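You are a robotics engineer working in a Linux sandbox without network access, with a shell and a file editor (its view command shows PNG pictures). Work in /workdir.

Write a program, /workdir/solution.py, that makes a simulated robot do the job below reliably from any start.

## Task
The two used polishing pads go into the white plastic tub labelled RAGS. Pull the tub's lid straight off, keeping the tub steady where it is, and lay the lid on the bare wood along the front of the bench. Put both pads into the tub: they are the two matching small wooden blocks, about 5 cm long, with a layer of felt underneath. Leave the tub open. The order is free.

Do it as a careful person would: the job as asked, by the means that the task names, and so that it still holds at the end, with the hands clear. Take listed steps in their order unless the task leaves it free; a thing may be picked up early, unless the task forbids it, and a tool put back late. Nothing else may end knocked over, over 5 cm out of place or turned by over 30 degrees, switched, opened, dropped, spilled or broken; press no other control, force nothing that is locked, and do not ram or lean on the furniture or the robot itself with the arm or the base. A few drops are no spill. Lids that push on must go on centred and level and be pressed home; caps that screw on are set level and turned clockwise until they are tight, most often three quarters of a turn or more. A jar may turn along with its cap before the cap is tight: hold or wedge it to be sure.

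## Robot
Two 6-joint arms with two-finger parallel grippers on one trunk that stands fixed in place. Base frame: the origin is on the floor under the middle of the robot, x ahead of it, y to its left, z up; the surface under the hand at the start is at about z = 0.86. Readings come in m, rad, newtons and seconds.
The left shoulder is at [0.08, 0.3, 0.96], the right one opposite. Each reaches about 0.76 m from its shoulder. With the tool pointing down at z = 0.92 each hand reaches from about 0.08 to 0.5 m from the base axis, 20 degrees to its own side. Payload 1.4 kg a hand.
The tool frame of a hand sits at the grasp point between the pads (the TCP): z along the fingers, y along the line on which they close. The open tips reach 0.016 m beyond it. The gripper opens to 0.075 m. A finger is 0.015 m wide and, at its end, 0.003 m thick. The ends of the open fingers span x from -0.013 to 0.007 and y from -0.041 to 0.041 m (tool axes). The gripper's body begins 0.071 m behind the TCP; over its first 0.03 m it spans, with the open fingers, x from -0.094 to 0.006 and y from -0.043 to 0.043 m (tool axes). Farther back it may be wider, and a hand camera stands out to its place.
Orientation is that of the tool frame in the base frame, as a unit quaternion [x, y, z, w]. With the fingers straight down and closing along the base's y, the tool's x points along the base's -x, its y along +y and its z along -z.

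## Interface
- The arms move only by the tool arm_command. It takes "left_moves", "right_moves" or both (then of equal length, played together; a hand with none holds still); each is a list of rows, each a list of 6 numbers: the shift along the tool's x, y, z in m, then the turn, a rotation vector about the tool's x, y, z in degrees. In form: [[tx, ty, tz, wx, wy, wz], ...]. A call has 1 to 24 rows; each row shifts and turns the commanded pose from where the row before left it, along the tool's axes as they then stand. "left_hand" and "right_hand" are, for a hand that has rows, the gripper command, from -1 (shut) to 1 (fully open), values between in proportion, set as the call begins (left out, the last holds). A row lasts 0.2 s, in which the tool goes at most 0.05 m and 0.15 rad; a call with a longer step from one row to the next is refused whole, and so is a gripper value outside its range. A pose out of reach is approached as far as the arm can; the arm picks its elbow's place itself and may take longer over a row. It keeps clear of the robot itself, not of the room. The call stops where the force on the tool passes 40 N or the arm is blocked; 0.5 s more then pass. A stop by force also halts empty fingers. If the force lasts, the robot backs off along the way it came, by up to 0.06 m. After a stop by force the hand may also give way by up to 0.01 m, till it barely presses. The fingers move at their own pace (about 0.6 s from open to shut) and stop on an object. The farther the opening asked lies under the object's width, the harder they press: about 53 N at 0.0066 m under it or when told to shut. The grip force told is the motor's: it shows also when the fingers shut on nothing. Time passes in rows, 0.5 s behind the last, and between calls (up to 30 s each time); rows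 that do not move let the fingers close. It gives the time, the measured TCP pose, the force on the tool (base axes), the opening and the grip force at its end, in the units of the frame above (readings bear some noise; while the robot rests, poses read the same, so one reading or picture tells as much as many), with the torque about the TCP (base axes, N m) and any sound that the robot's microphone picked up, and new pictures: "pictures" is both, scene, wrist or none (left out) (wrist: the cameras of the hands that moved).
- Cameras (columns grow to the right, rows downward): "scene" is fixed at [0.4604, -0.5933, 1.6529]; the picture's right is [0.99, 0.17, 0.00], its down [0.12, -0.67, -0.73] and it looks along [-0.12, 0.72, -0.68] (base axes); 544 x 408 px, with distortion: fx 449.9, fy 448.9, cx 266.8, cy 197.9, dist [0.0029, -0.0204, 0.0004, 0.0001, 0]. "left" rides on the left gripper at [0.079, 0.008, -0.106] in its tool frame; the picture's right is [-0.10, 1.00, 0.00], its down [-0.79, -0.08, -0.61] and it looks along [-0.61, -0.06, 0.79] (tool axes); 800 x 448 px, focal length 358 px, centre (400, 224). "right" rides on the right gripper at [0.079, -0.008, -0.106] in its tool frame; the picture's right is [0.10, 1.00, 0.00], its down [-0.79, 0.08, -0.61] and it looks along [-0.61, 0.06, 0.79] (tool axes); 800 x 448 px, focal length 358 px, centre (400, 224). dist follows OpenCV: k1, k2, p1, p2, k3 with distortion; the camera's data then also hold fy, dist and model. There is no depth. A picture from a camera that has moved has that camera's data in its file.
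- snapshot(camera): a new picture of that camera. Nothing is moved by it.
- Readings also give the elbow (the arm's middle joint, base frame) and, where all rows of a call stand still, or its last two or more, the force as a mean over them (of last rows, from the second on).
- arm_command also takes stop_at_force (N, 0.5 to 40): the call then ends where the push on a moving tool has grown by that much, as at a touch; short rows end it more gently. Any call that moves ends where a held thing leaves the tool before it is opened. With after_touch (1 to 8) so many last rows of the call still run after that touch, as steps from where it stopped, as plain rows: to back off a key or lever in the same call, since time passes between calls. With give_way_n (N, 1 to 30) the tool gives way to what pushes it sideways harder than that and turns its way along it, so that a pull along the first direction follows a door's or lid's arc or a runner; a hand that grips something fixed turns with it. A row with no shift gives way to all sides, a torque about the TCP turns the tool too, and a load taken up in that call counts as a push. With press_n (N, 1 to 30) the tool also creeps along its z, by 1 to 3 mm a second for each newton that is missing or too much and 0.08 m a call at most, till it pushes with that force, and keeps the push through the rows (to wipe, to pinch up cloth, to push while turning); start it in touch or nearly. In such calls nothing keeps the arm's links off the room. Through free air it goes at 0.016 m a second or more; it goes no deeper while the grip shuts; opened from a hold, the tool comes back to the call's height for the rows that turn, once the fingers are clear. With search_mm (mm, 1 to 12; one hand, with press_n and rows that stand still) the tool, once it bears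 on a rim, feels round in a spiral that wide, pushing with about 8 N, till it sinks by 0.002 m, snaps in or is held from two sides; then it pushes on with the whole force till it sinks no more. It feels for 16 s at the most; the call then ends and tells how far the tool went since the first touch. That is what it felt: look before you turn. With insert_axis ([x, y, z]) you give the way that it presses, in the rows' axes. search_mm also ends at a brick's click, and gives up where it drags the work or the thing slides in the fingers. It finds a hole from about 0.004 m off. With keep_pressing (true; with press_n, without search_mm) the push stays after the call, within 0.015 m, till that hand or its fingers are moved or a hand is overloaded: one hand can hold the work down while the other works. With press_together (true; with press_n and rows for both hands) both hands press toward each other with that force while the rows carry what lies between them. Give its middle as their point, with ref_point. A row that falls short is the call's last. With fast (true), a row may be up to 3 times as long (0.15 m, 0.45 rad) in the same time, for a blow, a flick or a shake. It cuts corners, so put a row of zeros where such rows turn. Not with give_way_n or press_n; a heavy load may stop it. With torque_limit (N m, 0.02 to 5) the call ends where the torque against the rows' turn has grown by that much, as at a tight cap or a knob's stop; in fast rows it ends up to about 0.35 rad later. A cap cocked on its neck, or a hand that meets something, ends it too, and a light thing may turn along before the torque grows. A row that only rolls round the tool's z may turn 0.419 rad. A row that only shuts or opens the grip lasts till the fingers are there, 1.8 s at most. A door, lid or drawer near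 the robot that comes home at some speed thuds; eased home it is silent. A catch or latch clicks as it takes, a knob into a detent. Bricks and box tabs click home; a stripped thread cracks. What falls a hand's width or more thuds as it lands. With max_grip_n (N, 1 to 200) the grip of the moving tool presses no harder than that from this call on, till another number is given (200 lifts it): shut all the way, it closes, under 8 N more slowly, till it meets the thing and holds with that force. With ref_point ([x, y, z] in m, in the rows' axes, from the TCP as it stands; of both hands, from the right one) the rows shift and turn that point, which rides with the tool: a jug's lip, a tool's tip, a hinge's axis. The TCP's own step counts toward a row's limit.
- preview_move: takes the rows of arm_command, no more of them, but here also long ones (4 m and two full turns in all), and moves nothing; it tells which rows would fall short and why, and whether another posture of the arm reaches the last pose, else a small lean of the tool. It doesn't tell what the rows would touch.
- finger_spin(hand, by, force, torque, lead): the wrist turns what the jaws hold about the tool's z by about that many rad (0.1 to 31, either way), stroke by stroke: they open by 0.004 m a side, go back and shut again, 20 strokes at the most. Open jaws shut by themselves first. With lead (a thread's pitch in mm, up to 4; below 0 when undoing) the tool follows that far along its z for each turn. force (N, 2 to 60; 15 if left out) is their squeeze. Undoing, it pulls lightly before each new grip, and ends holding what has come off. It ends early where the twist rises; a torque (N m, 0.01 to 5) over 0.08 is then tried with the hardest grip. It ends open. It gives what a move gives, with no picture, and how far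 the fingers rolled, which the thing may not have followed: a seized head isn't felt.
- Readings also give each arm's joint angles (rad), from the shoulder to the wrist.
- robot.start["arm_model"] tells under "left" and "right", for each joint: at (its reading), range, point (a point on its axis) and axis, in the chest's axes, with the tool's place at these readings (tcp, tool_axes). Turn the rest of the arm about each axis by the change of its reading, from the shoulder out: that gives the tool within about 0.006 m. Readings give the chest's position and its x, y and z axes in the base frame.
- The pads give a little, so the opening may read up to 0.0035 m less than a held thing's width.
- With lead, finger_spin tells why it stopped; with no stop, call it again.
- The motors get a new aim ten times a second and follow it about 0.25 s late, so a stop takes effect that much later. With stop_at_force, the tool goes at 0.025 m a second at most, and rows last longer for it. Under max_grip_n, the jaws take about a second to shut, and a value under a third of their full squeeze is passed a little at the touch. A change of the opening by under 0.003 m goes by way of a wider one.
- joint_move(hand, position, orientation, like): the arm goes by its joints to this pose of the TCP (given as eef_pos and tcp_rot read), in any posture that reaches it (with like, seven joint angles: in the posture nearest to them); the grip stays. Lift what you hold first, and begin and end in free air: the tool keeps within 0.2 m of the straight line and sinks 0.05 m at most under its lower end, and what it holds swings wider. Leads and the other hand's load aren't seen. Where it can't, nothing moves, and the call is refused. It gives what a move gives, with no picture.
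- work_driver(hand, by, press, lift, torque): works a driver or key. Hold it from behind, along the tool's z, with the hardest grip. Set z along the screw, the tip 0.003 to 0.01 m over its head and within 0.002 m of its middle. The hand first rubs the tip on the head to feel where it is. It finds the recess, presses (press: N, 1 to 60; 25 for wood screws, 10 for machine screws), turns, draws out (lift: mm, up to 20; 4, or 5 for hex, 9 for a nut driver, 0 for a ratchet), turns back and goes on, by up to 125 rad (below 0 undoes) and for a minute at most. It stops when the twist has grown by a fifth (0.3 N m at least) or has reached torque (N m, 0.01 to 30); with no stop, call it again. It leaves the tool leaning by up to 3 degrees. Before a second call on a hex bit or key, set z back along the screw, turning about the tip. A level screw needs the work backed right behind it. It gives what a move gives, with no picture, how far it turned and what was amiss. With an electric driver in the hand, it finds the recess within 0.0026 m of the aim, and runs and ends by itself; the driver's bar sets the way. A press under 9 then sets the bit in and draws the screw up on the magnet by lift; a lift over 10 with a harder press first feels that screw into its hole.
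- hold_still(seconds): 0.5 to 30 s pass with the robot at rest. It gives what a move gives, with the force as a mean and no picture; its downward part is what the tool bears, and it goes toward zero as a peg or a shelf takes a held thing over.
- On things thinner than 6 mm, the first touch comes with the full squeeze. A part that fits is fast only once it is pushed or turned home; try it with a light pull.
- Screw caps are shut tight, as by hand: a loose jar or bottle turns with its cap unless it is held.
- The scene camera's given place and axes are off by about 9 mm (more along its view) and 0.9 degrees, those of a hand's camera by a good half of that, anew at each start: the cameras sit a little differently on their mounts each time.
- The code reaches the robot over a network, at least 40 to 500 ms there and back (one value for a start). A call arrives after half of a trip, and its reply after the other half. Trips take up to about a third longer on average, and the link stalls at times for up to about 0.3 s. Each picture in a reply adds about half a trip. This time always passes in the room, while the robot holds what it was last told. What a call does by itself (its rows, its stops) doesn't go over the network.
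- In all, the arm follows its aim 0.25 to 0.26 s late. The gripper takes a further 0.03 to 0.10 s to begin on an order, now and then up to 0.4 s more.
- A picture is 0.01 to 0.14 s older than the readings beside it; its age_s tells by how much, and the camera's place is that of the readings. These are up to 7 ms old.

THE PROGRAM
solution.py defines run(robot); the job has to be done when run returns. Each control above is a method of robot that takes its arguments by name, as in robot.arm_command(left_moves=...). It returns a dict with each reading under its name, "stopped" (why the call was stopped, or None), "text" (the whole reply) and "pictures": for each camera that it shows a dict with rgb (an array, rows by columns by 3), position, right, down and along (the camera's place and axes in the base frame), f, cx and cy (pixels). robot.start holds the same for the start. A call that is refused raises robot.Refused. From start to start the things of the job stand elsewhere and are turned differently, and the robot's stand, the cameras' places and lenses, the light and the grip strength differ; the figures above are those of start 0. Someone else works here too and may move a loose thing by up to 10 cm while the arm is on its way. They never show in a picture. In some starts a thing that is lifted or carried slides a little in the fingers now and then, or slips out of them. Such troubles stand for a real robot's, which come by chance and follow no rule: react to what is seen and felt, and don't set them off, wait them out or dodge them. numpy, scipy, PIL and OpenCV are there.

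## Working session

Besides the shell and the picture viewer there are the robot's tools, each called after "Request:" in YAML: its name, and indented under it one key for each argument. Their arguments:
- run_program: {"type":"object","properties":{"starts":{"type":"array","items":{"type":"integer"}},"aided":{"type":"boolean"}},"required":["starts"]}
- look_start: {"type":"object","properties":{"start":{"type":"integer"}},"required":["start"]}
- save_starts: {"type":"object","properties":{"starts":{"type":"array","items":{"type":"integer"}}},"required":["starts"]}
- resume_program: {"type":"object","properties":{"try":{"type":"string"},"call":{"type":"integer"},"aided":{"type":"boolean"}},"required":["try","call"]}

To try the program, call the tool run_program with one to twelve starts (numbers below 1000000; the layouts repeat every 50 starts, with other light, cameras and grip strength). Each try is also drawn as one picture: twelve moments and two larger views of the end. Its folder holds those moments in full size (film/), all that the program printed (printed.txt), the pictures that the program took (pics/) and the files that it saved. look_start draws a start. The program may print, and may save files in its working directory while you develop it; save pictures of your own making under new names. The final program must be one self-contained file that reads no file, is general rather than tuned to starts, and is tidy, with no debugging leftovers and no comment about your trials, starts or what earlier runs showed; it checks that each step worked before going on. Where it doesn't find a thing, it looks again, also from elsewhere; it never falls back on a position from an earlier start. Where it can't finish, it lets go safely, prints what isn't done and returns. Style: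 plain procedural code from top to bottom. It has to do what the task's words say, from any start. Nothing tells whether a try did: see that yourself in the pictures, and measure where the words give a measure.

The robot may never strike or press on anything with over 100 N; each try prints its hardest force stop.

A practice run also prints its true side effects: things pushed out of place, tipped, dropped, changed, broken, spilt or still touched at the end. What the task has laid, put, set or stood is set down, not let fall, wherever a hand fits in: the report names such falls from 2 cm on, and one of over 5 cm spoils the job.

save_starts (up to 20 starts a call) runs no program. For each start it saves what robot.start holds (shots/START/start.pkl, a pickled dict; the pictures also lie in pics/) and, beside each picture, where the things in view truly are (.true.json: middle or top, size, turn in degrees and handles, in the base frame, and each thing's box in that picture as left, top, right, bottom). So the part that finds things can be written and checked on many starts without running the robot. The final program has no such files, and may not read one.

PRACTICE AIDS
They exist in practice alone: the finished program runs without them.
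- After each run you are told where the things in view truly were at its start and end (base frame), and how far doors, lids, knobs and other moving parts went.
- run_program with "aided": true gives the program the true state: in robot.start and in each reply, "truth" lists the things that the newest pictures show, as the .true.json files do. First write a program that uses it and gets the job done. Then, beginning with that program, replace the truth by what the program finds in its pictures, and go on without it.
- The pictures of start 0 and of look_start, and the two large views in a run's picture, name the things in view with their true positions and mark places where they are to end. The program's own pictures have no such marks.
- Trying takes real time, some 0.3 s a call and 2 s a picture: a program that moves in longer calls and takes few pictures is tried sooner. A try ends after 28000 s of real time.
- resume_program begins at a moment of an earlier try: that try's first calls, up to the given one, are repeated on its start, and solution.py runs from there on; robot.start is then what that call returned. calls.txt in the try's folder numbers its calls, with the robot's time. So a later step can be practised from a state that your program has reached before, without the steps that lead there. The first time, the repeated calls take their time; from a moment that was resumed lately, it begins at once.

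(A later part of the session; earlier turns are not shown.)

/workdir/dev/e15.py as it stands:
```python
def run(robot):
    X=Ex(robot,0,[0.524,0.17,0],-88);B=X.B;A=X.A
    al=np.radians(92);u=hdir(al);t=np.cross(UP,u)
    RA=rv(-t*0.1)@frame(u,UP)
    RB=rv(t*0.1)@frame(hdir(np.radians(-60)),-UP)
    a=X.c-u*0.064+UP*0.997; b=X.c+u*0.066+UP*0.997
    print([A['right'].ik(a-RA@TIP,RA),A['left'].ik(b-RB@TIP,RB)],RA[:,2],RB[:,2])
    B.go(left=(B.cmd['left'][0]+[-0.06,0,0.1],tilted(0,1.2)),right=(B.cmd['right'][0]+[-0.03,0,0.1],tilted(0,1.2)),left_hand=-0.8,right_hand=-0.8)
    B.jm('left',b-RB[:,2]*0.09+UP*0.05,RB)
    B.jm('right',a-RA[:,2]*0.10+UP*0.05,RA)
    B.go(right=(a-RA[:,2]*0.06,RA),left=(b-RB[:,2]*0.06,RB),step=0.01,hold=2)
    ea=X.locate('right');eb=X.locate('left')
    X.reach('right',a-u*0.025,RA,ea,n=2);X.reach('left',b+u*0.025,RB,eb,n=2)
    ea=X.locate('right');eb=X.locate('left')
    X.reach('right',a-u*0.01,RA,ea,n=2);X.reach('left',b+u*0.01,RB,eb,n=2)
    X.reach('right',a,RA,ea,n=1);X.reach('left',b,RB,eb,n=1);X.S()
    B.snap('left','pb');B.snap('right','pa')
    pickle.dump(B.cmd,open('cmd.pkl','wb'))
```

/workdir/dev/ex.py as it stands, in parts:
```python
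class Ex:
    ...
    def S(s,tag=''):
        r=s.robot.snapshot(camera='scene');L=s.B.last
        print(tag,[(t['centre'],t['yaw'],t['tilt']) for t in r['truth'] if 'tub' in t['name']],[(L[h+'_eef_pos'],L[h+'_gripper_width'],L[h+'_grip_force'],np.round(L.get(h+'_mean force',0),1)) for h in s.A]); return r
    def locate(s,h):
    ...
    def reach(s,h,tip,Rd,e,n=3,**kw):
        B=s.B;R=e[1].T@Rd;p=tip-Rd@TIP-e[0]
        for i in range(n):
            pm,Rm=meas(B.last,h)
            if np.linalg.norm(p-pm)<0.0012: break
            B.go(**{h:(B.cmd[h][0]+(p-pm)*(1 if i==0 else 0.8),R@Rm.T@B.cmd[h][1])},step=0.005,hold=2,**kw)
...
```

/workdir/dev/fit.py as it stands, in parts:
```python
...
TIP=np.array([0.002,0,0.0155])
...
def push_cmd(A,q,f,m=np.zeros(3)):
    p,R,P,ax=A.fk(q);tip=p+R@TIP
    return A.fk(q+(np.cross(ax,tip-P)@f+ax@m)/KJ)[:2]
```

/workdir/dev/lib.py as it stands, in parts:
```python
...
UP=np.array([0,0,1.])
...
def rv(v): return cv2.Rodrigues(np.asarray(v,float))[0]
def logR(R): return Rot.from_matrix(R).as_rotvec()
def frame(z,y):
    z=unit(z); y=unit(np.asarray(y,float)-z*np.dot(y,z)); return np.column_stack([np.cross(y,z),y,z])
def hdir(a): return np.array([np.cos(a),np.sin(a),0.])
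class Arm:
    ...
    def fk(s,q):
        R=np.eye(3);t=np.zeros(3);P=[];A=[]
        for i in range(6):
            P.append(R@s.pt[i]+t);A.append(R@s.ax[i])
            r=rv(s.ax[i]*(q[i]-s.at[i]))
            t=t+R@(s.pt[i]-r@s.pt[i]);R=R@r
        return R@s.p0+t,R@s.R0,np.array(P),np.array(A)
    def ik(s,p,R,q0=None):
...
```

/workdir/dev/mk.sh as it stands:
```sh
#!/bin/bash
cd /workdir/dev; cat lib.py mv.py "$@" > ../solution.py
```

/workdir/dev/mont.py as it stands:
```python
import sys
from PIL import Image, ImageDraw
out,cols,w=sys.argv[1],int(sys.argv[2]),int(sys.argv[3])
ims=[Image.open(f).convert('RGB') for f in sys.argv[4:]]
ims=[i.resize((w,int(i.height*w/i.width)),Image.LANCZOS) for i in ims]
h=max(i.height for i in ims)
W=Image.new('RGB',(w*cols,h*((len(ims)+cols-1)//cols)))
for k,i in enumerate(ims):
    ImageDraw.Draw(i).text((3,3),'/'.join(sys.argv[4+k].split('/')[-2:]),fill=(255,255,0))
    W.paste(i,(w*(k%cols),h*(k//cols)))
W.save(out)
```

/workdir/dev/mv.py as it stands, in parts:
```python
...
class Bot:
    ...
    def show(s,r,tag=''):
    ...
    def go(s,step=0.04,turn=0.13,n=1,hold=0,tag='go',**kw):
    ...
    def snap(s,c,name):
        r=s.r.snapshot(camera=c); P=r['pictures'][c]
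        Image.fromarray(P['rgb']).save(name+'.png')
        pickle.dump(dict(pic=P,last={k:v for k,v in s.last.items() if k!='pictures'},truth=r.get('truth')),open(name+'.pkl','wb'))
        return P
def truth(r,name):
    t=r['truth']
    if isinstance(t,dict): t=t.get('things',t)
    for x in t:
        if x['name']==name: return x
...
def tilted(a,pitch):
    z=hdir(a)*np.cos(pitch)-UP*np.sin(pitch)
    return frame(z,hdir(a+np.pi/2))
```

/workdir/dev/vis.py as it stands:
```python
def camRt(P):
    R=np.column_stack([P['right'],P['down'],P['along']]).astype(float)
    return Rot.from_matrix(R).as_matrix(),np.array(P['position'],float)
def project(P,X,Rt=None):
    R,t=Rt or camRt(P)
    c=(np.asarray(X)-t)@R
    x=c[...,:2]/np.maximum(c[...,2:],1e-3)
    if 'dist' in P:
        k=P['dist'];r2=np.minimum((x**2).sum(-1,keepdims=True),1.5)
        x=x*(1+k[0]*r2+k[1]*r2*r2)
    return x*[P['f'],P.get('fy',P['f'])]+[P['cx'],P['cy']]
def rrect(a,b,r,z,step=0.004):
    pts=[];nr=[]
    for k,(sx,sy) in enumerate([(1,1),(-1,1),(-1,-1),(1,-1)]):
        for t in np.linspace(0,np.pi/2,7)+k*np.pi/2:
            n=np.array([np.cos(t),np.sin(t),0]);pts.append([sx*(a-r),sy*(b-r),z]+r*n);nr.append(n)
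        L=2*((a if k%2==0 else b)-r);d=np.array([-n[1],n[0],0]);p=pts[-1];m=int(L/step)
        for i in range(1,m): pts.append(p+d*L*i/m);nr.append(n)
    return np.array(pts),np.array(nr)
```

Request:
run_program:
  starts: [0]
  aided: true

```text
start 0: the program crashed; ended at 2 s after 2 calls; force stops 0; side effects: none; picture: runs/018_start0/film.png
truly, at the start (base frame, m): white tub middle [0.524, 0.17, 0.935], turned -88.0 degrees; felt oil pad middle [0.523, -0.16, 0.874], turned 135.0 degrees; felt wax pad middle [0.426, -0.061, 0.874], turned 110.0 degrees; white tub lid middle [0.524, 0.17, 1.014], turned -88.0 degrees; oil dish middle [0.695, 0.23, 0.874], turned -90.0 degrees; sanding block middle [0.715, 0.32, 0.878], turned -2.0 degrees; guitar bridge middle [0.695, -0.165, 0.869], turned -10.0 degrees; green buffing compound bar middle [0.753, -0.218, 0.871], turned -84.0 degrees; bone nut blank middle [0.735, 0.145, 0.866], turned -82.0 degrees; steel screw dish middle [0.695, -0.065, 0.872], turned -90.0 degrees; practice fingerboard middle [0.745, 0.515, 0.875], turned -90.0 degrees; D tuning key middle [0.799, 0.215, 0.905], turned to -0.0 degrees (shut 0.0, open 360.0); A tuning key middle [0.799, 0.18, 0.914], turned to -0.0 degrees (shut 0.0, open 360.0); fret hammer middle [0.775, 0.425, 0.87], turned 0.0 degrees; low E tuning key middle [0.799, 0.145, 0.922], turned to -0.0 degrees (shut 0.0, open 360.0); old toothbrush middle [0.765, -0.07, 0.871], turned -88.0 degrees
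truly, at the end (base frame, m): white tub middle [0.524, 0.17, 0.935], turned -88.0 degrees; bench front strip top [0.505, -0.6, 0.86], turned -90.0 degrees; felt oil pad middle [0.523, -0.16, 0.874], turned 135.0 degrees; felt wax pad middle [0.426, -0.061, 0.874], turned 110.0 degrees; white tub lid middle [0.524, 0.17, 1.014], turned -88.0 degrees; guitar bridge middle [0.695, -0.165, 0.869], turned -10.0 degrees; oil dish middle [0.695, 0.23, 0.874], turned -90.0 degrees; sanding block middle [0.715, 0.32, 0.878], turned -2.0 degrees; green buffing compound bar middle [0.753, -0.218, 0.871], turned -84.0 degrees; pickup screw middle [0.688, -0.065, 0.869], turned -77.0 degrees; steel screw dish middle [0.695, -0.065, 0.872], turned -90.0 degrees; bone nut blank middle [0.735, 0.145, 0.866], turned -82.0 degrees
truly, parts that move: D tuning key turns from 0 (shut) to 360 (open) degrees: -0 at the start, -0 to -0 on the way, -0 at the end; A tuning key turns from 0 (shut) to 360 (open) degrees: -0 at the start, -0 to -0 on the way, -0 at the end; low E tuning key turns from 0 (shut) to 360 (open) degrees: -0 at the start, -0 to -0 on the way, -0 at the end
[(array([ 0.4124,  1.1755,  1.0522, -0.9225,  0.3899,  1.8171]), np.float64(2.7490427578888497e-05), np.float64(0.24236387122123437)), (array([-0.2741,  0.7535,  1.9614, -1.4857,  0.2664,  1.9482]), np.float64(1.8750315087598281e-06), np.float64(0.050208603376886485))] [-0.0347  0.9944  0.0998] [ 0.4998 -0.8616  0.0881]
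Traceback (most recent call last):
  File "solution.py", line 275, in run
    B.jm('left',b-RB[:,2]*0.09+UP*0.05,RB)
    ~~~~^^^^^^^^^^^^^^^^^^^^^^^^^^^^^^^^^^
  File "solution.py", line 55, in jm
    r=s.r.joint_move(hand=h,position=[float(v) for v in p],orientation=[float(v) for v in Rot.from_matrix(R).as_quat()],**kw)
Refused: it found no way there; nothing moved
```

```bash
cd /workdir; d=runs/018_start0; tail -4 $d/calls.txt; python3 dev/mont.py m.png 2 700 $d/o3.png $d/o4.png $d/pa.png $d/pb.png
```

```text
1 1.4 s arm_commandTraceback (most recent call last):
  File "/workdir/dev/mont.py", line 4, in <module>
    ims=[Image.open(f).convert('RGB') for f in sys.argv[4:]]
         ~~~~~~~~~~^^^
    fp = builtins.open(filename, "rb")
FileNotFoundError: [Errno 2] No such file or directory: 'runs/018_start0/o3.png'
```

View /workdir/m.png

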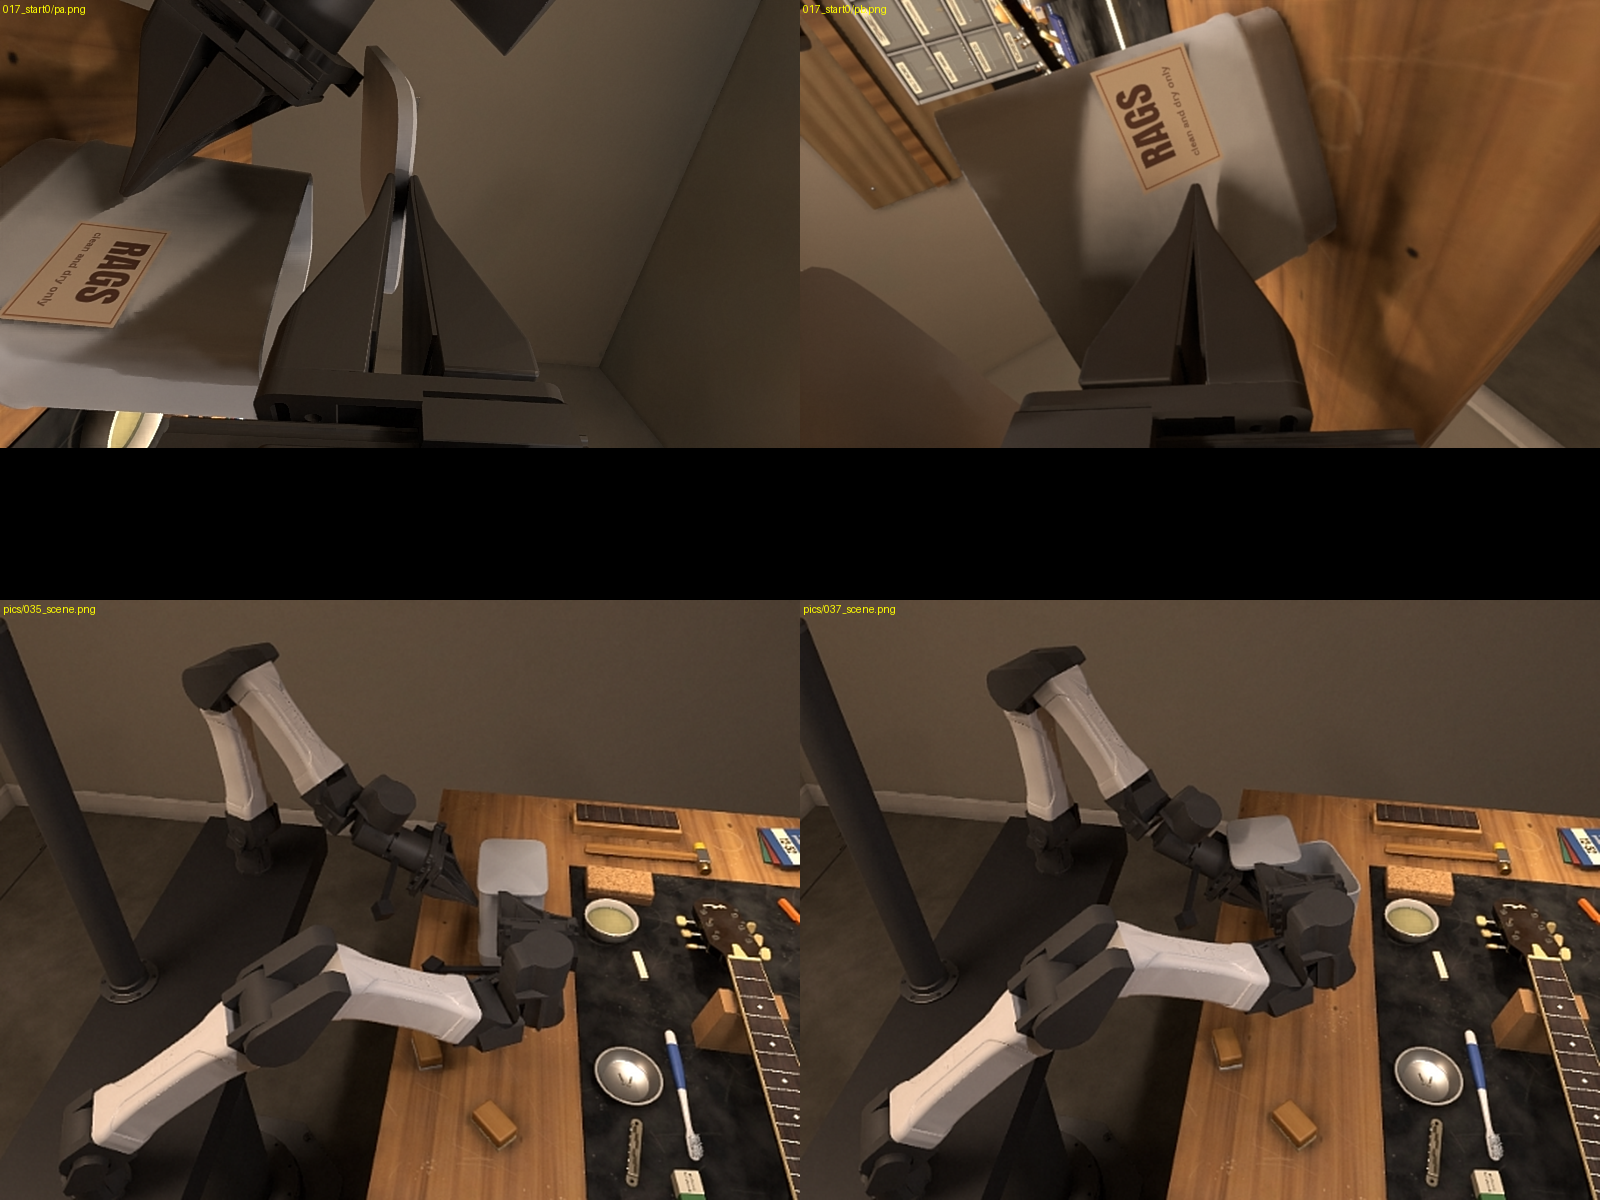

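```bash
cd /workdir/dev; cat >> ex.py <<'E'
    def goq(s,step=0.04,hold=0,**kw):
        T={h:kw.pop(h) for h in ('left','right') if h in kw};B=s.B
        q0={h:s.A[h].ik(*B.cmd[h],np.delete(B.last[h+'_joint angles'],2))[0] for h in T}
        q1={h:s.A[h].ik(*T[h],[q0[h][0],0.5,1.8,-0.5,1.57,0]) for h in T}
        for h in T:
            if q1[h][1]>1e-3: print('ik fail',h,q1[h])
        for n in range(1,200):
            P={h:[B.cmd[h]]+[s.A[h].fk(q0[h]+(q1[h][0]-q0[h])*(i+1)/n)[:2] for i in range(n)] for h in T}
            rows={h:np.array([np.r_[a[1].T@(b[0]-a[0]),np.degrees(logR(a[1].T@b[1]))] for a,b in zip(P[h],P[h][1:])]) for h in T}
            if all(np.linalg.norm(r[:,:3],axis=1).max()<step and np.linalg.norm(r[:,3:],axis=1).max()<8 for r in rows.values()): break
        for i in range(0,n+hold,24):
            r=s.robot.arm_command(**{h+'_moves':(v.tolist()+[[0.]*6]*hold)[i:i+24] for h,v in rows.items()},**kw)
            B.show(r)
            if 'out of reach' in r['text']: print('out of reach')
        for h in T: B.cmd[h]=P[h][-1]
E
sed -i "s/np.radians(-60)/np.radians(-46)/; s/    B.jm('left',b-RB.*/    X.goq(left=(b-RB[:,2]*0.09+UP*0.02,RB),right=(a-RA[:,2]*0.10+UP*0.02,RA))/; /B.jm('right'/d" e15.py; ./mk.sh vis.py fit.py ex.py e15.py
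```

```text
(no output)
```

Request:
run_program:
  starts: [0]
  aided: true

```text
start 0: the program ran to its end; ended at 30 s after 19 calls; force stops 0; side effects: rag tub is still touched; picture: runs/019_start0/film.png
truly, at the start (base frame, m): white tub middle [0.524, 0.17, 0.935], turned -88.0 degrees; felt oil pad middle [0.523, -0.16, 0.874], turned 135.0 degrees; felt wax pad middle [0.426, -0.061, 0.874], turned 110.0 degrees; white tub lid middle [0.524, 0.17, 1.014], turned -88.0 degrees; oil dish middle [0.695, 0.23, 0.874], turned -90.0 degrees; sanding block middle [0.715, 0.32, 0.878], turned -2.0 degrees; guitar bridge middle [0.695, -0.165, 0.869], turned -10.0 degrees; green buffing compound bar middle [0.753, -0.218, 0.871], turned -84.0 degrees; bone nut blank middle [0.735, 0.145, 0.866], turned -82.0 degrees; steel screw dish middle [0.695, -0.065, 0.872], turned -90.0 degrees; practice fingerboard middle [0.745, 0.515, 0.875], turned -90.0 degrees; D tuning key middle [0.799, 0.215, 0.905], turned to -0.0 degrees (shut 0.0, open 360.0); A tuning key middle [0.799, 0.18, 0.914], turned to -0.0 degrees (shut 0.0, open 360.0); fret hammer middle [0.775, 0.425, 0.87], turned 0.0 degrees; low E tuning key middle [0.799, 0.145, 0.922], turned to -0.0 degrees (shut 0.0, open 360.0); old toothbrush middle [0.765, -0.07, 0.871], turned -88.0 degrees
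truly, at the end (base frame, m): white tub middle [0.526, 0.175, 0.935], turned -90.0 degrees; felt oil pad middle [0.523, -0.16, 0.874], turned 135.0 degrees; felt wax pad middle [0.426, -0.061, 0.874], turned 110.0 degrees; white tub lid middle [0.526, 0.175, 1.014], turned -90.0 degrees; oil dish middle [0.695, 0.23, 0.874], turned -90.0 degrees; sanding block middle [0.715, 0.32, 0.878], turned -2.0 degrees; bone nut blank middle [0.735, 0.145, 0.866], turned -82.0 degrees; steel screw dish middle [0.695, -0.065, 0.872], turned -90.0 degrees; low E tuning key middle [0.799, 0.145, 0.922], turned to -0.0 degrees (shut 0.0, open 360.0); A tuning key middle [0.799, 0.18, 0.914], turned to -0.0 degrees (shut 0.0, open 360.0); D tuning key middle [0.799, 0.215, 0.905], turned to -0.0 degrees (shut 0.0, open 360.0); old toothbrush middle [0.765, -0.07, 0.871], turned -88.0 degrees; guitar bridge middle [0.695, -0.165, 0.869], turned -10.0 degrees; cork neck rest middle [0.849, 0.025, 0.905], turned -90.0 degrees; fret hammer middle [0.775, 0.425, 0.87], turned 0.0 degrees; practice fingerboard middle [0.745, 0.515, 0.875], turned -90.0 degrees
truly, parts that move: D tuning key turns from 0 (shut) to 360 (open) degrees: -0 at the start, -0 to -0 on the way, -0 at the end; A tuning key turns from 0 (shut) to 360 (open) degrees: -0 at the start, -0 to -0 on the way, -0 at the end; low E tuning key turns from 0 (shut) to 360 (open) degrees: -0 at the start, -0 to -0 on the way, -0 at the end
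[(array([ 0.4124,  1.1755,  1.0522, -0.9225,  0.3899,  1.8171]), np.float64(2.7490427578888497e-05), np.float64(0.24236387122123437)), (array([-0.2595,  0.5921,  2.1985, -1.3709,  0.5159,  1.7694]), np.float64(2.471408724804714e-06), np.float64(0.16502493427580855))] [-0.0347  0.9944  0.0998] [ 0.6945 -0.7156  0.0742]
  locate right 0.64 139 [-18.1  -8.8   4.8] [ 1.1 -2.1 -0.7]
  locate left 0.53 79 [ 1.2 -2.3  0. ] [-0.  -1.3  1.1]
  locate right 0.45 88 [-16.9 -11.    5.7] [ 1.5 -0.9  1. ]
  locate left 0.6 68 [-4.7  0.2  2.5] [-0.6 -1.2  1.2]
 [([0.526, 0.175, 0.935], -90.0, 0), ([0.526, 0.175, 1.014], -90.0, 0)] [([0.5203, 0.2562, 0.9913], 0.008, 0.0, array([ 2.5,  4.1, -2.8])), ([0.5463, 0.0991, 0.9894], 0.0077, 0.4, array([-1. , -2. , -2.1]))]
```

```bash
cd /workdir; d=runs/019_start0; tail -4 $d/calls.txt; python3 dev/mont.py m.png 2 700 $d/o3.png $d/o4.png $d/pa.png $d/pb.png
```

```text
16 28.7 s arm_command
17 28.9 s snapshot
18 29.1 s snapshot
19 29.5 s snapshot
```

View /workdir/m.png

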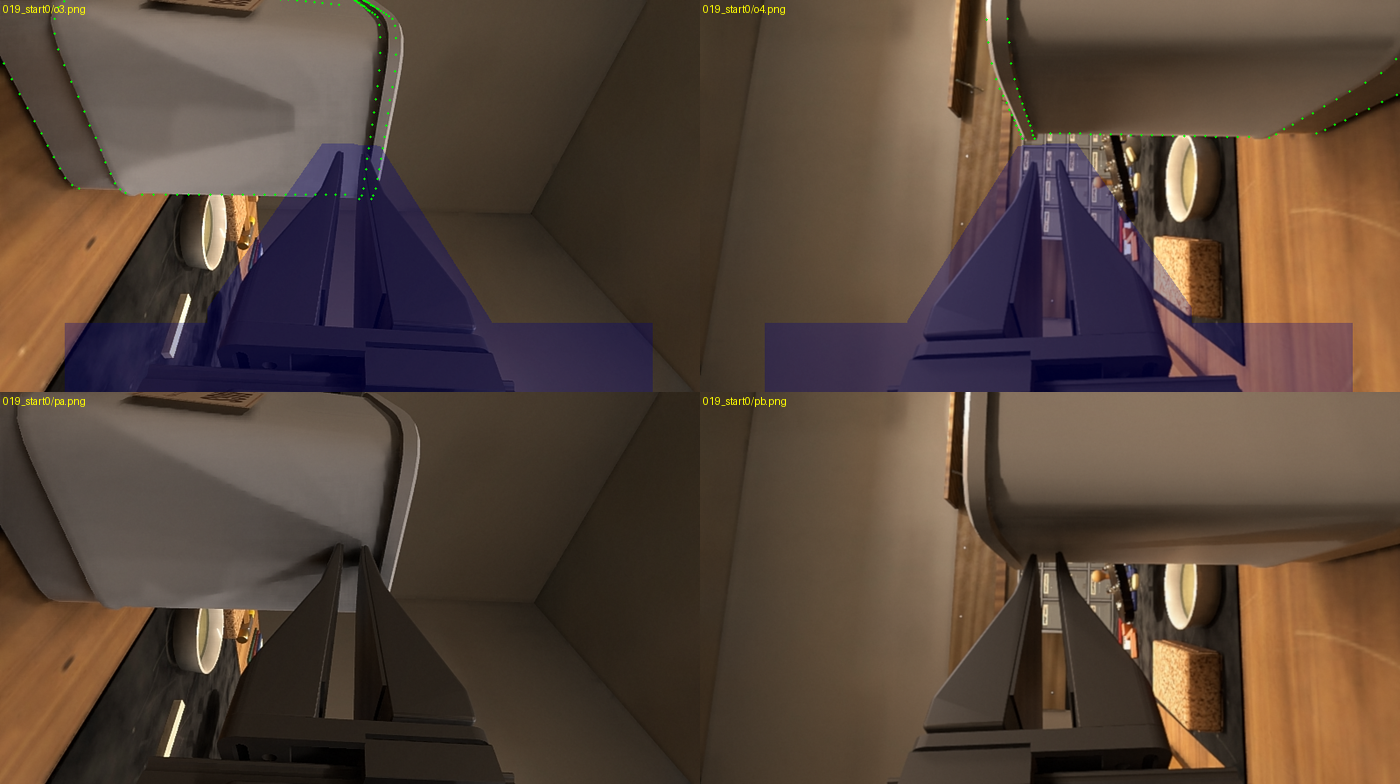

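```bash
cd /workdir/dev; cat > e16.py <<'E'
def run(robot):
    X=Ex(robot,0,[0.524,0.17,0],-88);B=X.B;A=X.A
    B.cmd=pickle.load(open('/workdir/runs/019_start0/cmd.pkl','rb'))
    u=hdir(np.radians(90))
    q={h:X.q(h) for h in A}
    def load(P,D):
        r=B.go(right=push_cmd(A['right'],q['right'],u*P-UP*D*0),left=push_cmd(A['left'],q['left'],-u*P-UP*D),n=2,hold=2,step=0.008)
        return r,X.S(f'P={P}')
    for P in (3,6,10,14): load(P,1)
    B.snap('right','p0')
    for g in (-0.65,-0.5,-0.35):
        r=B.go(right=(None,None),right_hand=g,hold=3)
        print([l for l in r['text'].split('\n') if not l.startswith(('left','right','chest','t:'))])
        X.S(f'g={g}');B.snap('right',f'p{-g}')
    r=B.go(right=(None,None),right_hand=-0.7,hold=3);X.S()
    load(7,1);load(0,0)
    B.snap('right','pa')
    pickle.dump(B.cmd,open('cmd.pkl','wb'))
E
./mk.sh vis.py fit.py ex.py e16.py
```

```text
(no output)
```

Request:
resume_program:
  try: "019_start0"
  call: 16
  aided: true

```text
start 0: the program ran to its end; ended at 49 s after 25 calls; force stops 0; side effects: rag tub is still touched; picture: runs/020_start0/film.png
truly, at the start (base frame, m): white tub middle [0.524, 0.17, 0.935], turned -88.0 degrees; felt oil pad middle [0.523, -0.16, 0.874], turned 135.0 degrees; felt wax pad middle [0.426, -0.061, 0.874], turned 110.0 degrees; white tub lid middle [0.524, 0.17, 1.014], turned -88.0 degrees; oil dish middle [0.695, 0.23, 0.874], turned -90.0 degrees; sanding block middle [0.715, 0.32, 0.878], turned -2.0 degrees; guitar bridge middle [0.695, -0.165, 0.869], turned -10.0 degrees; green buffing compound bar middle [0.753, -0.218, 0.871], turned -84.0 degrees; bone nut blank middle [0.735, 0.145, 0.866], turned -82.0 degrees; steel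 screw dish middle [0.695, -0.065, 0.872], turned -90.0 degrees; practice fingerboard middle [0.745, 0.515, 0.875], turned -90.0 degrees; D tuning key middle [0.799, 0.215, 0.905], turned to -0.0 degrees (shut 0.0, open 360.0); A tuning key middle [0.799, 0.18, 0.914], turned to -0.0 degrees (shut 0.0, open 360.0); fret hammer middle [0.775, 0.425, 0.87], turned 0.0 degrees; low E tuning key middle [0.799, 0.145, 0.922], turned to -0.0 degrees (shut 0.0, open 360.0); old toothbrush middle [0.765, -0.07, 0.871], turned -88.0 degrees
truly, at the end (base frame, m): white tub middle [0.527, 0.175, 0.935], turned -90.0 degrees; felt oil pad middle [0.523, -0.16, 0.874], turned 135.0 degrees; felt wax pad middle [0.426, -0.061, 0.874], turned 110.0 degrees; white tub lid middle [0.527, 0.175, 1.015], turned -91.0 degrees; oil dish middle [0.695, 0.23, 0.874], turned -90.0 degrees; sanding block middle [0.715, 0.32, 0.878], turned -2.0 degrees; bone nut blank middle [0.735, 0.145, 0.866], turned -82.0 degrees; steel screw dish middle [0.695, -0.065, 0.872], turned -90.0 degrees; low E tuning key middle [0.799, 0.145, 0.922], turned to -0.0 degrees (shut 0.0, open 360.0); A tuning key middle [0.799, 0.18, 0.914], turned to -0.0 degrees (shut 0.0, open 360.0); D tuning key middle [0.799, 0.215, 0.905], turned to -0.0 degrees (shut 0.0, open 360.0); old toothbrush middle [0.765, -0.07, 0.871], turned -88.0 degrees; guitar bridge middle [0.695, -0.165, 0.869], turned -10.0 degrees; cork neck rest middle [0.849, 0.025, 0.905], turned -90.0 degrees; fret hammer middle [0.775, 0.425, 0.87], turned 0.0 degrees; practice fingerboard middle [0.745, 0.515, 0.875], turned -90.0 degrees
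truly, parts that move: D tuning key turns from 0 (shut) to 360 (open) degrees: -0 at the start, -0 to -0 on the way, -0 at the end; A tuning key turns from 0 (shut) to 360 (open) degrees: -0 at the start, -0 to -0 on the way, -0 at the end; low E tuning key turns from 0 (shut) to 360 (open) degrees: -0 at the start, -0 to -0 on the way, -0 at the end
P=3 [([0.526, 0.175, 0.935], -90.0, 0), ([0.526, 0.175, 1.014], -90.0, 0)] [([0.5196, 0.2561, 0.9904], 0.008, 0.1, array([-0.7,  2.3,  1. ])), ([0.5462, 0.0997, 0.9892], 0.0077, 0.4, array([-8.7, -6.6,  1.2]))]
P=6 [([0.526, 0.175, 0.935], -90.0, 0), ([0.526, 0.175, 1.014], -90.0, 0)] [([0.5191, 0.255, 0.9904], 0.0077, 0.1, array([ 0.2,  5.8, -0.4])), ([0.5459, 0.1005, 0.9894], 0.0074, 0.2, array([-2.2, -7. ,  0.4]))]
P=10 [([0.527, 0.175, 0.935], -89.0, 0), ([0.527, 0.175, 1.014], -89.0, 0)] [([0.5186, 0.2539, 0.9903], 0.008, 0.1, array([ 1.6, 10.5,  0.7])), ([0.5457, 0.1012, 0.9894], 0.0074, 0.0, array([ 2.3, -8.9,  0. ]))]
P=14 [([0.527, 0.175, 0.935], -89.0, 0), ([0.527, 0.175, 1.014], -89.0, 0)] [([0.5181, 0.2531, 0.9901], 0.0077, 0.1, array([-0.3, 12.9,  0.3])), ([0.5448, 0.1019, 0.9894], 0.0074, 0.0, array([ -4.2, -14.5,   1.3]))]
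[]
g=-0.65 [([0.527, 0.175, 0.935], -89.0, 0), ([0.527, 0.175, 1.014], -89.0, 0)] [([0.5181, 0.2531, 0.9901], 0.0077, 0.1, array([-0.9, 13.2,  0.2])), ([0.5452, 0.1017, 0.9916], 0.0134, 0.0, array([ -1.3, -13.6,   0.5]))]
['heard: pop']
g=-0.5 [([0.527, 0.175, 0.935], -89.0, 0), ([0.527, 0.175, 1.016], -89.0, 1)] [([0.5181, 0.2532, 0.9901], 0.0077, 0.1, array([-0.4, 13.3,  0. ])), ([0.5456, 0.1018, 0.9939], 0.0182, 0.1, array([ -3.3, -15.1,   1. ]))]
[]
g=-0.35 [([0.527, 0.175, 0.935], -89.0, 0), ([0.527, 0.175, 1.018], -89.0, 3)] [([0.5182, 0.2533, 0.99], 0.0077, 0.1, array([-0.6, 13.1,  0.3])), ([0.5458, 0.1015, 0.9961], 0.024, 0.0, array([ -2.4, -14.4,   1.2]))]
 [([0.527, 0.172, 0.938], -89.0, 3), ([0.527, 0.176, 1.017], -90.0, 3)] [([0.5181, 0.2529, 0.9898], 0.008, 0.0, array([-0.4, 13. , -0.1])), ([0.5454, 0.1015, 0.9954], 0.0106, 0.0, array([  1.4, -12.7,   1.2]))]
P=7 [([0.527, 0.173, 0.937], -89.0, 2), ([0.527, 0.176, 1.017], -90.0, 2)] [([0.5188, 0.2549, 0.9899], 0.0077, 0.0, array([-1.5,  6.1,  0.7])), ([0.5463, 0.1004, 0.9941], 0.0109, 0.0, array([-2.9, -7.8,  1. ]))]
P=0 [([0.527, 0.175, 0.935], -90.0, 0), ([0.527, 0.175, 1.015], -91.0, 0)] [([0.5207, 0.2572, 0.991], 0.008, 0.0, array([-2.2, -0.6,  1.7])), ([0.5473, 0.0984, 0.9899], 0.0109, 0.4, array([-1.2, -0.9, -0. ]))]
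```

```bash
cd /workdir; d=runs/020_start0; tail -4 $d/calls.txt; python3 dev/mont.py m.png 2 700 $d/p0.png $d/p0.5.png $d/p0.35.png $d/pa.png
```

```text
38 46.7 s snapshot
39 48.7 s arm_command
40 48.8 s snapshot
41 49.0 s snapshot
```

View /workdir/m.png

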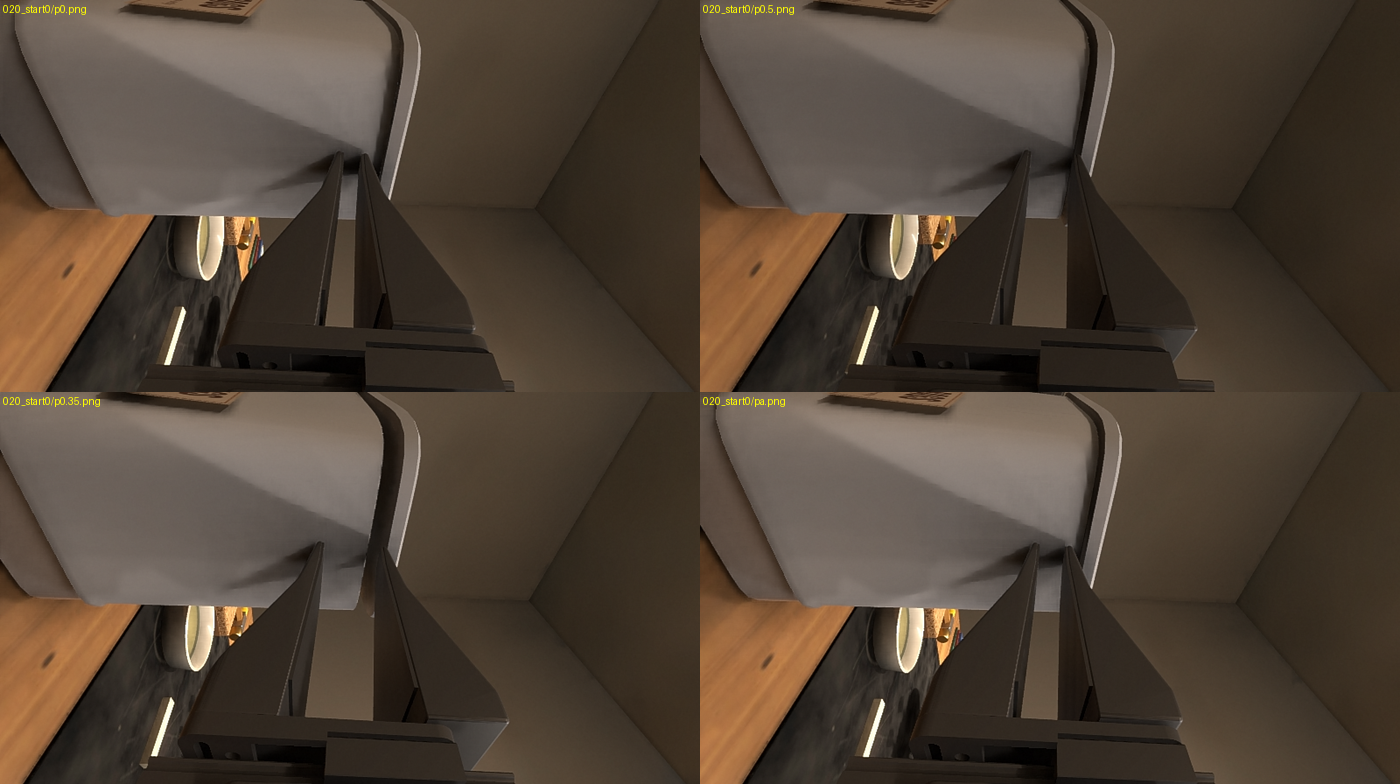

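```bash
cd /workdir/dev; cat > e17.py <<'E'
def run(robot):
    X=Ex(robot,0,[0.524,0.17,0],-88);B=X.B;A=X.A
    B.go(left=(B.cmd['left'][0]+[-0.06,0,0.1],tilted(0,1.2)),right=(B.cmd['right'][0]+[-0.03,0,0.1],tilted(0,1.2)))
    rng=np.random.default_rng(0);out=[]
    for TL,TR in [((np.array([0.45,0.4,1.08]),frame(hdir(-0.7),-UP)),(np.array([0.5,-0.1,1.08]),frame(hdir(1.3),UP))),((np.array([0.42,0.4,1.0]),tilted(0,1.4)),(np.array([0.5,-0.3,1.0]),tilted(0,1.4)))]:
        X.goq(left=TL,right=TR,hold=2)
        q0={h:X.q(h) for h in A};dq={h:np.zeros(6) for h in A}
        for i in range(14):
            for h in A: dq[h]=dq[h]*0.6+rng.normal(size=6)*[0.012,0.02,0.02,0.02,0.02,0.02]
            qa={h:X.q(h) for h in A}
            B.go(**{h:A[h].fk(q0[h]+dq[h])[:2] for h in A},step=0.008,n=2,hold=2)
            out.append([[qa[h],q0[h]+dq[h],X.q(h),np.delete(B.last[h+'_joint angles'],2)] for h in A])
    np.save('fr.npy',np.array(out))
E
./mk.sh vis.py fit.py ex.py e17.py
```

```text
(no output)
```

Request:
run_program:
  starts: [1,2]
  aided: true

```text
start 1: the program ran to its end; ended at 61 s after 31 calls; force stops 0; side effects: none; picture: runs/021_start1/film.png
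truly, at the start (base frame, m): white tub middle [0.504, 0.07, 0.935], turned -154.0 degrees; felt oil pad middle [0.55, -0.181, 0.874], turned -114.0 degrees; felt wax pad middle [0.471, -0.132, 0.874], turned 111.0 degrees; white tub lid middle [0.504, 0.07, 1.014], turned -154.0 degrees; oil dish middle [0.695, 0.23, 0.874], turned -90.0 degrees; sanding block middle [0.715, 0.32, 0.878], turned -2.0 degrees; guitar bridge middle [0.695, -0.165, 0.869], turned -10.0 degrees; pickup selector switch middle [0.75, -0.334, 0.967], turned to -0.0 degrees (shut -22.0, open 22.0); green buffing compound bar middle [0.753, -0.218, 0.871], turned -84.0 degrees; bone nut blank middle [0.735, 0.145, 0.866], turned -82.0 degrees; steel screw dish middle [0.695, -0.065, 0.872], turned -90.0 degrees; practice fingerboard middle [0.745, 0.515, 0.875], turned -90.0 degrees; D tuning key middle [0.799, 0.215, 0.905], turned to -0.0 degrees (shut 0.0, open 360.0); A tuning key middle [0.799, 0.18, 0.914], turned to -0.0 degrees (shut 0.0, open 360.0); low E tuning key middle [0.799, 0.145, 0.922], turned to -0.0 degrees (shut 0.0, open 360.0); old toothbrush middle [0.765, -0.07, 0.871], turned -88.0 degrees
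truly, at the end (base frame, m): white tub middle [0.504, 0.07, 0.935], turned -154.0 degrees; bench front strip top [0.505, -0.6, 0.86], turned -90.0 degrees; felt oil pad middle [0.55, -0.181, 0.874], turned -114.0 degrees; felt wax pad middle [0.471, -0.132, 0.874], turned 111.0 degrees; pickup selector switch middle [0.75, -0.334, 0.967], turned to -0.0 degrees (shut -22.0, open 22.0); guitar bridge middle [0.695, -0.165, 0.869], turned -10.0 degrees; green buffing compound bar middle [0.753, -0.218, 0.871], turned -84.0 degrees; pickup screw middle [0.688, -0.065, 0.869], turned -77.0 degrees; pickup screw middle [0.699, -0.068, 0.869], turned -109.0 degrees; steel screw dish middle [0.695, -0.065, 0.872], turned -90.0 degrees; sanding block middle [0.715, 0.32, 0.878], turned -2.0 degrees; white tub lid middle [0.504, 0.07, 1.014], turned -154.0 degrees; oil dish middle [0.695, 0.23, 0.874], turned -90.0 degrees; gold guitar middle [0.85, -0.251, 0.926], turned -90.0 degrees; old toothbrush middle [0.765, -0.07, 0.871], turned -88.0 degrees; practice fingerboard middle [0.745, 0.515, 0.875], turned -90.0 degrees
truly, parts that move: pickup selector switch turns from -22 (shut) to 22 (open) degrees: -0 at the start, -0 to -0 on the way, -0 at the end; D tuning key turns from 0 (shut) to 360 (open) degrees: -0 at the start, -0 to -0 on the way, -0 at the end; A tuning key turns from 0 (shut) to 360 (open) degrees: -0 at the start, -0 to -0 on the way, -0 at the end; low E tuning key turns from 0 (shut) to 360 (open) degrees: -0 at the start, -0 to -0 on the way, -0 at the end; bass thumbwheel turns from 0 (shut) to 360 (open) degrees: 0 at the start, 0 to 0 on the way, 0 at the end
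ik fail right (array([-0.0002,  0.8166,  0.5699,  1.5359,  1.5707, -0.0002]), np.float64(0.01515164992634745), np.float64(0.0))

start 2: the program ran to its end; ended at 59 s after 31 calls; force stops 0; side effects: none; picture: runs/021_start2/film.png
truly, at the start (base frame, m): white tub middle [0.565, 0.066, 0.935], turned 94.0 degrees; bench front strip top [0.505, -0.7, 0.86], turned -90.0 degrees; felt oil pad middle [0.597, -0.25, 0.874], turned -179.0 degrees; felt wax pad middle [0.414, -0.122, 0.874], turned -165.0 degrees; first new fret middle [0.667, 0.415, 0.894], slid to 0.0 (shut 0.0, open 0.002); guitar bridge middle [0.695, -0.265, 0.869], turned -10.0 degrees; white tub lid middle [0.565, 0.066, 1.014], turned 94.0 degrees; second new fret middle [0.701, 0.415, 0.894], slid to 0.0 (shut 0.0, open 0.002); sanding block middle [0.715, 0.22, 0.878], turned -2.0 degrees; steel screw dish middle [0.695, -0.165, 0.872], turned -90.0 degrees; oil dish middle [0.695, 0.13, 0.874], turned -90.0 degrees; third new fret middle [0.733, 0.415, 0.894], slid to 0.0 (shut 0.0, open 0.002); green buffing compound bar middle [0.753, -0.318, 0.871], turned -84.0 degrees; practice fingerboard middle [0.745, 0.415, 0.875], turned -90.0 degrees; old toothbrush middle [0.765, -0.17, 0.871], turned -88.0 degrees; fret hammer middle [0.775, 0.325, 0.87], turned 0.0 degrees
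truly, at the end (base frame, m): white tub middle [0.565, 0.066, 0.935], turned 94.0 degrees; bench front strip top [0.505, -0.7, 0.86], turned -90.0 degrees; felt oil pad middle [0.597, -0.25, 0.874], turned -179.0 degrees; felt wax pad middle [0.414, -0.122, 0.874], turned -165.0 degrees; guitar bridge middle [0.695, -0.265, 0.869], turned -10.0 degrees; first new fret middle [0.667, 0.415, 0.894], slid to 0.0 (shut 0.0, open 0.002); steel screw dish middle [0.695, -0.165, 0.872], turned -90.0 degrees; green buffing compound bar middle [0.753, -0.318, 0.871], turned -84.0 degrees; second new fret middle [0.701, 0.415, 0.894], slid to 0.0 (shut 0.0, open 0.002); old toothbrush middle [0.765, -0.17, 0.871], turned -88.0 degrees; third new fret middle [0.733, 0.415, 0.894], slid to 0.0 (shut 0.0, open 0.002); practice fingerboard middle [0.745, 0.415, 0.875], turned -90.0 degrees; white tub lid middle [0.565, 0.066, 1.014], turned 94.0 degrees; sanding block middle [0.715, 0.22, 0.878], turned -2.0 degrees; oil dish middle [0.695, 0.13, 0.874], turned -90.0 degrees; fret hammer middle [0.775, 0.325, 0.87], turned 0.0 degrees
truly, parts that move: first new fret slides from 0 (shut) to 2 (open) mm: 0 at the start, 0 to 0 on the way, 0 at the end; second new fret slides from 0 (shut) to 2 (open) mm: 0 at the start, 0 to 0 on the way, 0 at the end; third new fret slides from 0 (shut) to 2 (open) mm: 0 at the start, 0 to 0 on the way, 0 at the end; low E tuning key turns from 0 (shut) to 360 (open) degrees: -0 at the start, -0 to -0 on the way, -0 at the end
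ik fail right (array([-0.0002,  0.8166,  0.5699,  1.5359,  1.5707, -0.0002]), np.float64(0.015151649926346229), np.float64(0.0))
```

```bash
cd /workdir; cat > dev/t10.py <<'E'
import numpy as np,glob
np.set_printoptions(precision=1,suppress=True,linewidth=170)
for f in sorted(glob.glob('runs/*/fr.npy')):
    D=np.load(f);print(f)
    for part in (D[:14],D[14:]):
      for h in (0,1):
        qa,qc,qm,qr=[part[:,h,k] for k in range(4)]
        mv=qm-qa;lag=(qc-qm)*1000;o=''
        for j in range(6):
            a=lag[mv[:,j]>0.003,j];b=lag[mv[:,j]<-0.003,j]
            o+=f' | {np.mean(a) if len(a) else np.nan:5.1f}±{np.std(a) if len(a) else 0:3.1f} {np.mean(b) if len(b) else np.nan:5.1f}±{np.std(b) if len(b) else 0:3.1f}'
        print(h,o)
E
python3 dev/t10.py
```

```text
runs/021_start1/fr.npy
0  |   0.9±1.9  -3.3±2.1 |   8.0±6.5  -3.8±4.3 |   1.0±7.0  -3.7±2.2 | -31.5±16.5 -12.9±13.1 |   2.9±2.4  -4.7±1.9 |   7.8±13.4  20.8±10.8
1  |   4.1±1.0  -2.6±1.5 |  10.7±2.2 -12.3±2.2 |   4.0±2.1  -9.9±2.2 |   4.5±8.6   6.1±12.1 |   4.4±2.2  -3.8±3.6 |  -2.2±3.9 -14.7±6.8
0  |   1.1±1.4  -4.5±0.6 |   7.4±3.0 -12.4±1.3 |   4.5±4.8  -1.0±5.9 |  -0.8±2.9  -6.1±2.7 |   3.0±2.7  -5.6±1.4 |   1.3±2.0  -7.7±2.8
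1  |   3.6±1.0  -2.0±0.9 |  -1.8±8.4 -12.1±6.5 |  -3.7±15.0   8.3±15.6 |  21.8±8.5  21.6±8.9 |   5.1±3.3  -2.8±3.5 |   5.0±1.5  -3.8±2.1
runs/021_start2/fr.npy
0  |   3.0±0.8  -4.3±1.8 |  10.9±7.0  -8.2±3.3 |   2.2±6.6  -5.5±6.7 | -21.7±13.7  -2.1±25.5 |   2.8±2.0  -4.5±1.7 |  -0.9±13.4  14.0±11.9
1  |   3.4±1.9  -3.2±1.6 |   8.2±4.0 -15.1±3.9 |   5.4±5.5  -9.7±3.1 |  -1.1±8.8   5.9±8.5 |   4.4±2.9  -1.9±3.6 |  -3.1±8.6  -3.1±7.4
0  |   1.9±1.4  -4.7±1.9 |   8.6±2.0  -8.5±1.2 |   3.4±4.5  -3.3±3.3 |   4.0±3.8  -4.5±4.3 |   4.2±2.6  -6.6±3.5 |   3.7±0.7  -6.9±3.1
1  |   0.5±1.6  -3.6±0.6 |  12.4±6.5 -11.4±6.4 |  -8.6±11.1  -4.5±13.3 |   1.6±6.5   1.4±7.8 |   5.9±1.2  -2.4±2.9 |   6.7±2.9  -2.5±0.8
```

```bash
cd /workdir/dev; cat > e18.py <<'E'
def run(robot):
    X=Ex(robot,0,[0.527,0.175,0],-90);B=X.B;A=X.A
    B.cmd=pickle.load(open('/workdir/runs/020_start0/cmd.pkl','rb'))
    u=hdir(np.radians(90));RA=frame(u,UP);a=X.c-u*0.064+UP*1.0135
    def lid(tag):
        r=robot.snapshot(camera='scene');t=truth(r,'white tub lid');L=B.last
        print(tag,t and (t['centre'],t['yaw'],t['tilt']),L['right_eef_pos'],L['right_gripper_width'],L.get('right_mean force'),L.get('heard'))
    B.go(right=(B.cmd['right'][0]-u*0.03,None),left=(B.cmd['left'][0]+u*0.004,None),step=0.01)
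    B.go(right=(B.cmd['right'][0]+UP*0.017-u*0.02,RA),right_hand=-0.3,hold=2)
    e=X.locate('right');X.reach('right',a-u*0.012,RA,e,n=3);X.reach('right',a+u*0.002,RA,e,n=1);X.S()
    B.go(right=(None,None),right_hand=-1,hold=4);lid('pinch')
    B.go(right=(B.cmd['right'][0]+UP*0.04,None),step=0.01,hold=1);lid('up');B.snap('right','up')
    B.go(left=(B.cmd['left'][0]-B.cmd['left'][1][:,2]*0.1,None))
    R0=frame(hdir(0),UP);y=np.array([0,1.,0])
    tip=np.array([0.44,-0.42,0.868])-e[0]*[0,0,1]
    R1=rv(y*0.48)@R0
    X.goq(right=(tip+UP*0.12-R1@TIP,R1),step=0.025);lid('over')
    B.go(right=(tip+UP*0.05-R1@TIP,R1),step=0.01,hold=2);lid('edge');B.snap('right','edge')
    B.go(right=(None,None),right_hand=-0.62,hold=2);lid('fork')
    B.go(right=(tip+UP*0.007-R1@TIP,R1),step=0.006,hold=2);lid('down');B.snap('right','down')
    R2=rv(y*0.95)@R0;low=TIP+[0,-0.015,0]
    B.go(right=(tip-R2@low-[0.006,0,0],R2),right_hand=-0.2,turn=0.06,hold=2);lid('steep');B.snap('right','steep')
    B.go(right=(B.cmd['right'][0]-R2[:,2]*0.08,None),step=0.015);lid('away')
    pickle.dump(B.cmd,open('cmd.pkl','wb'))
E
./mk.sh vis.py fit.py ex.py e18.py
```

```text
(no output)
```

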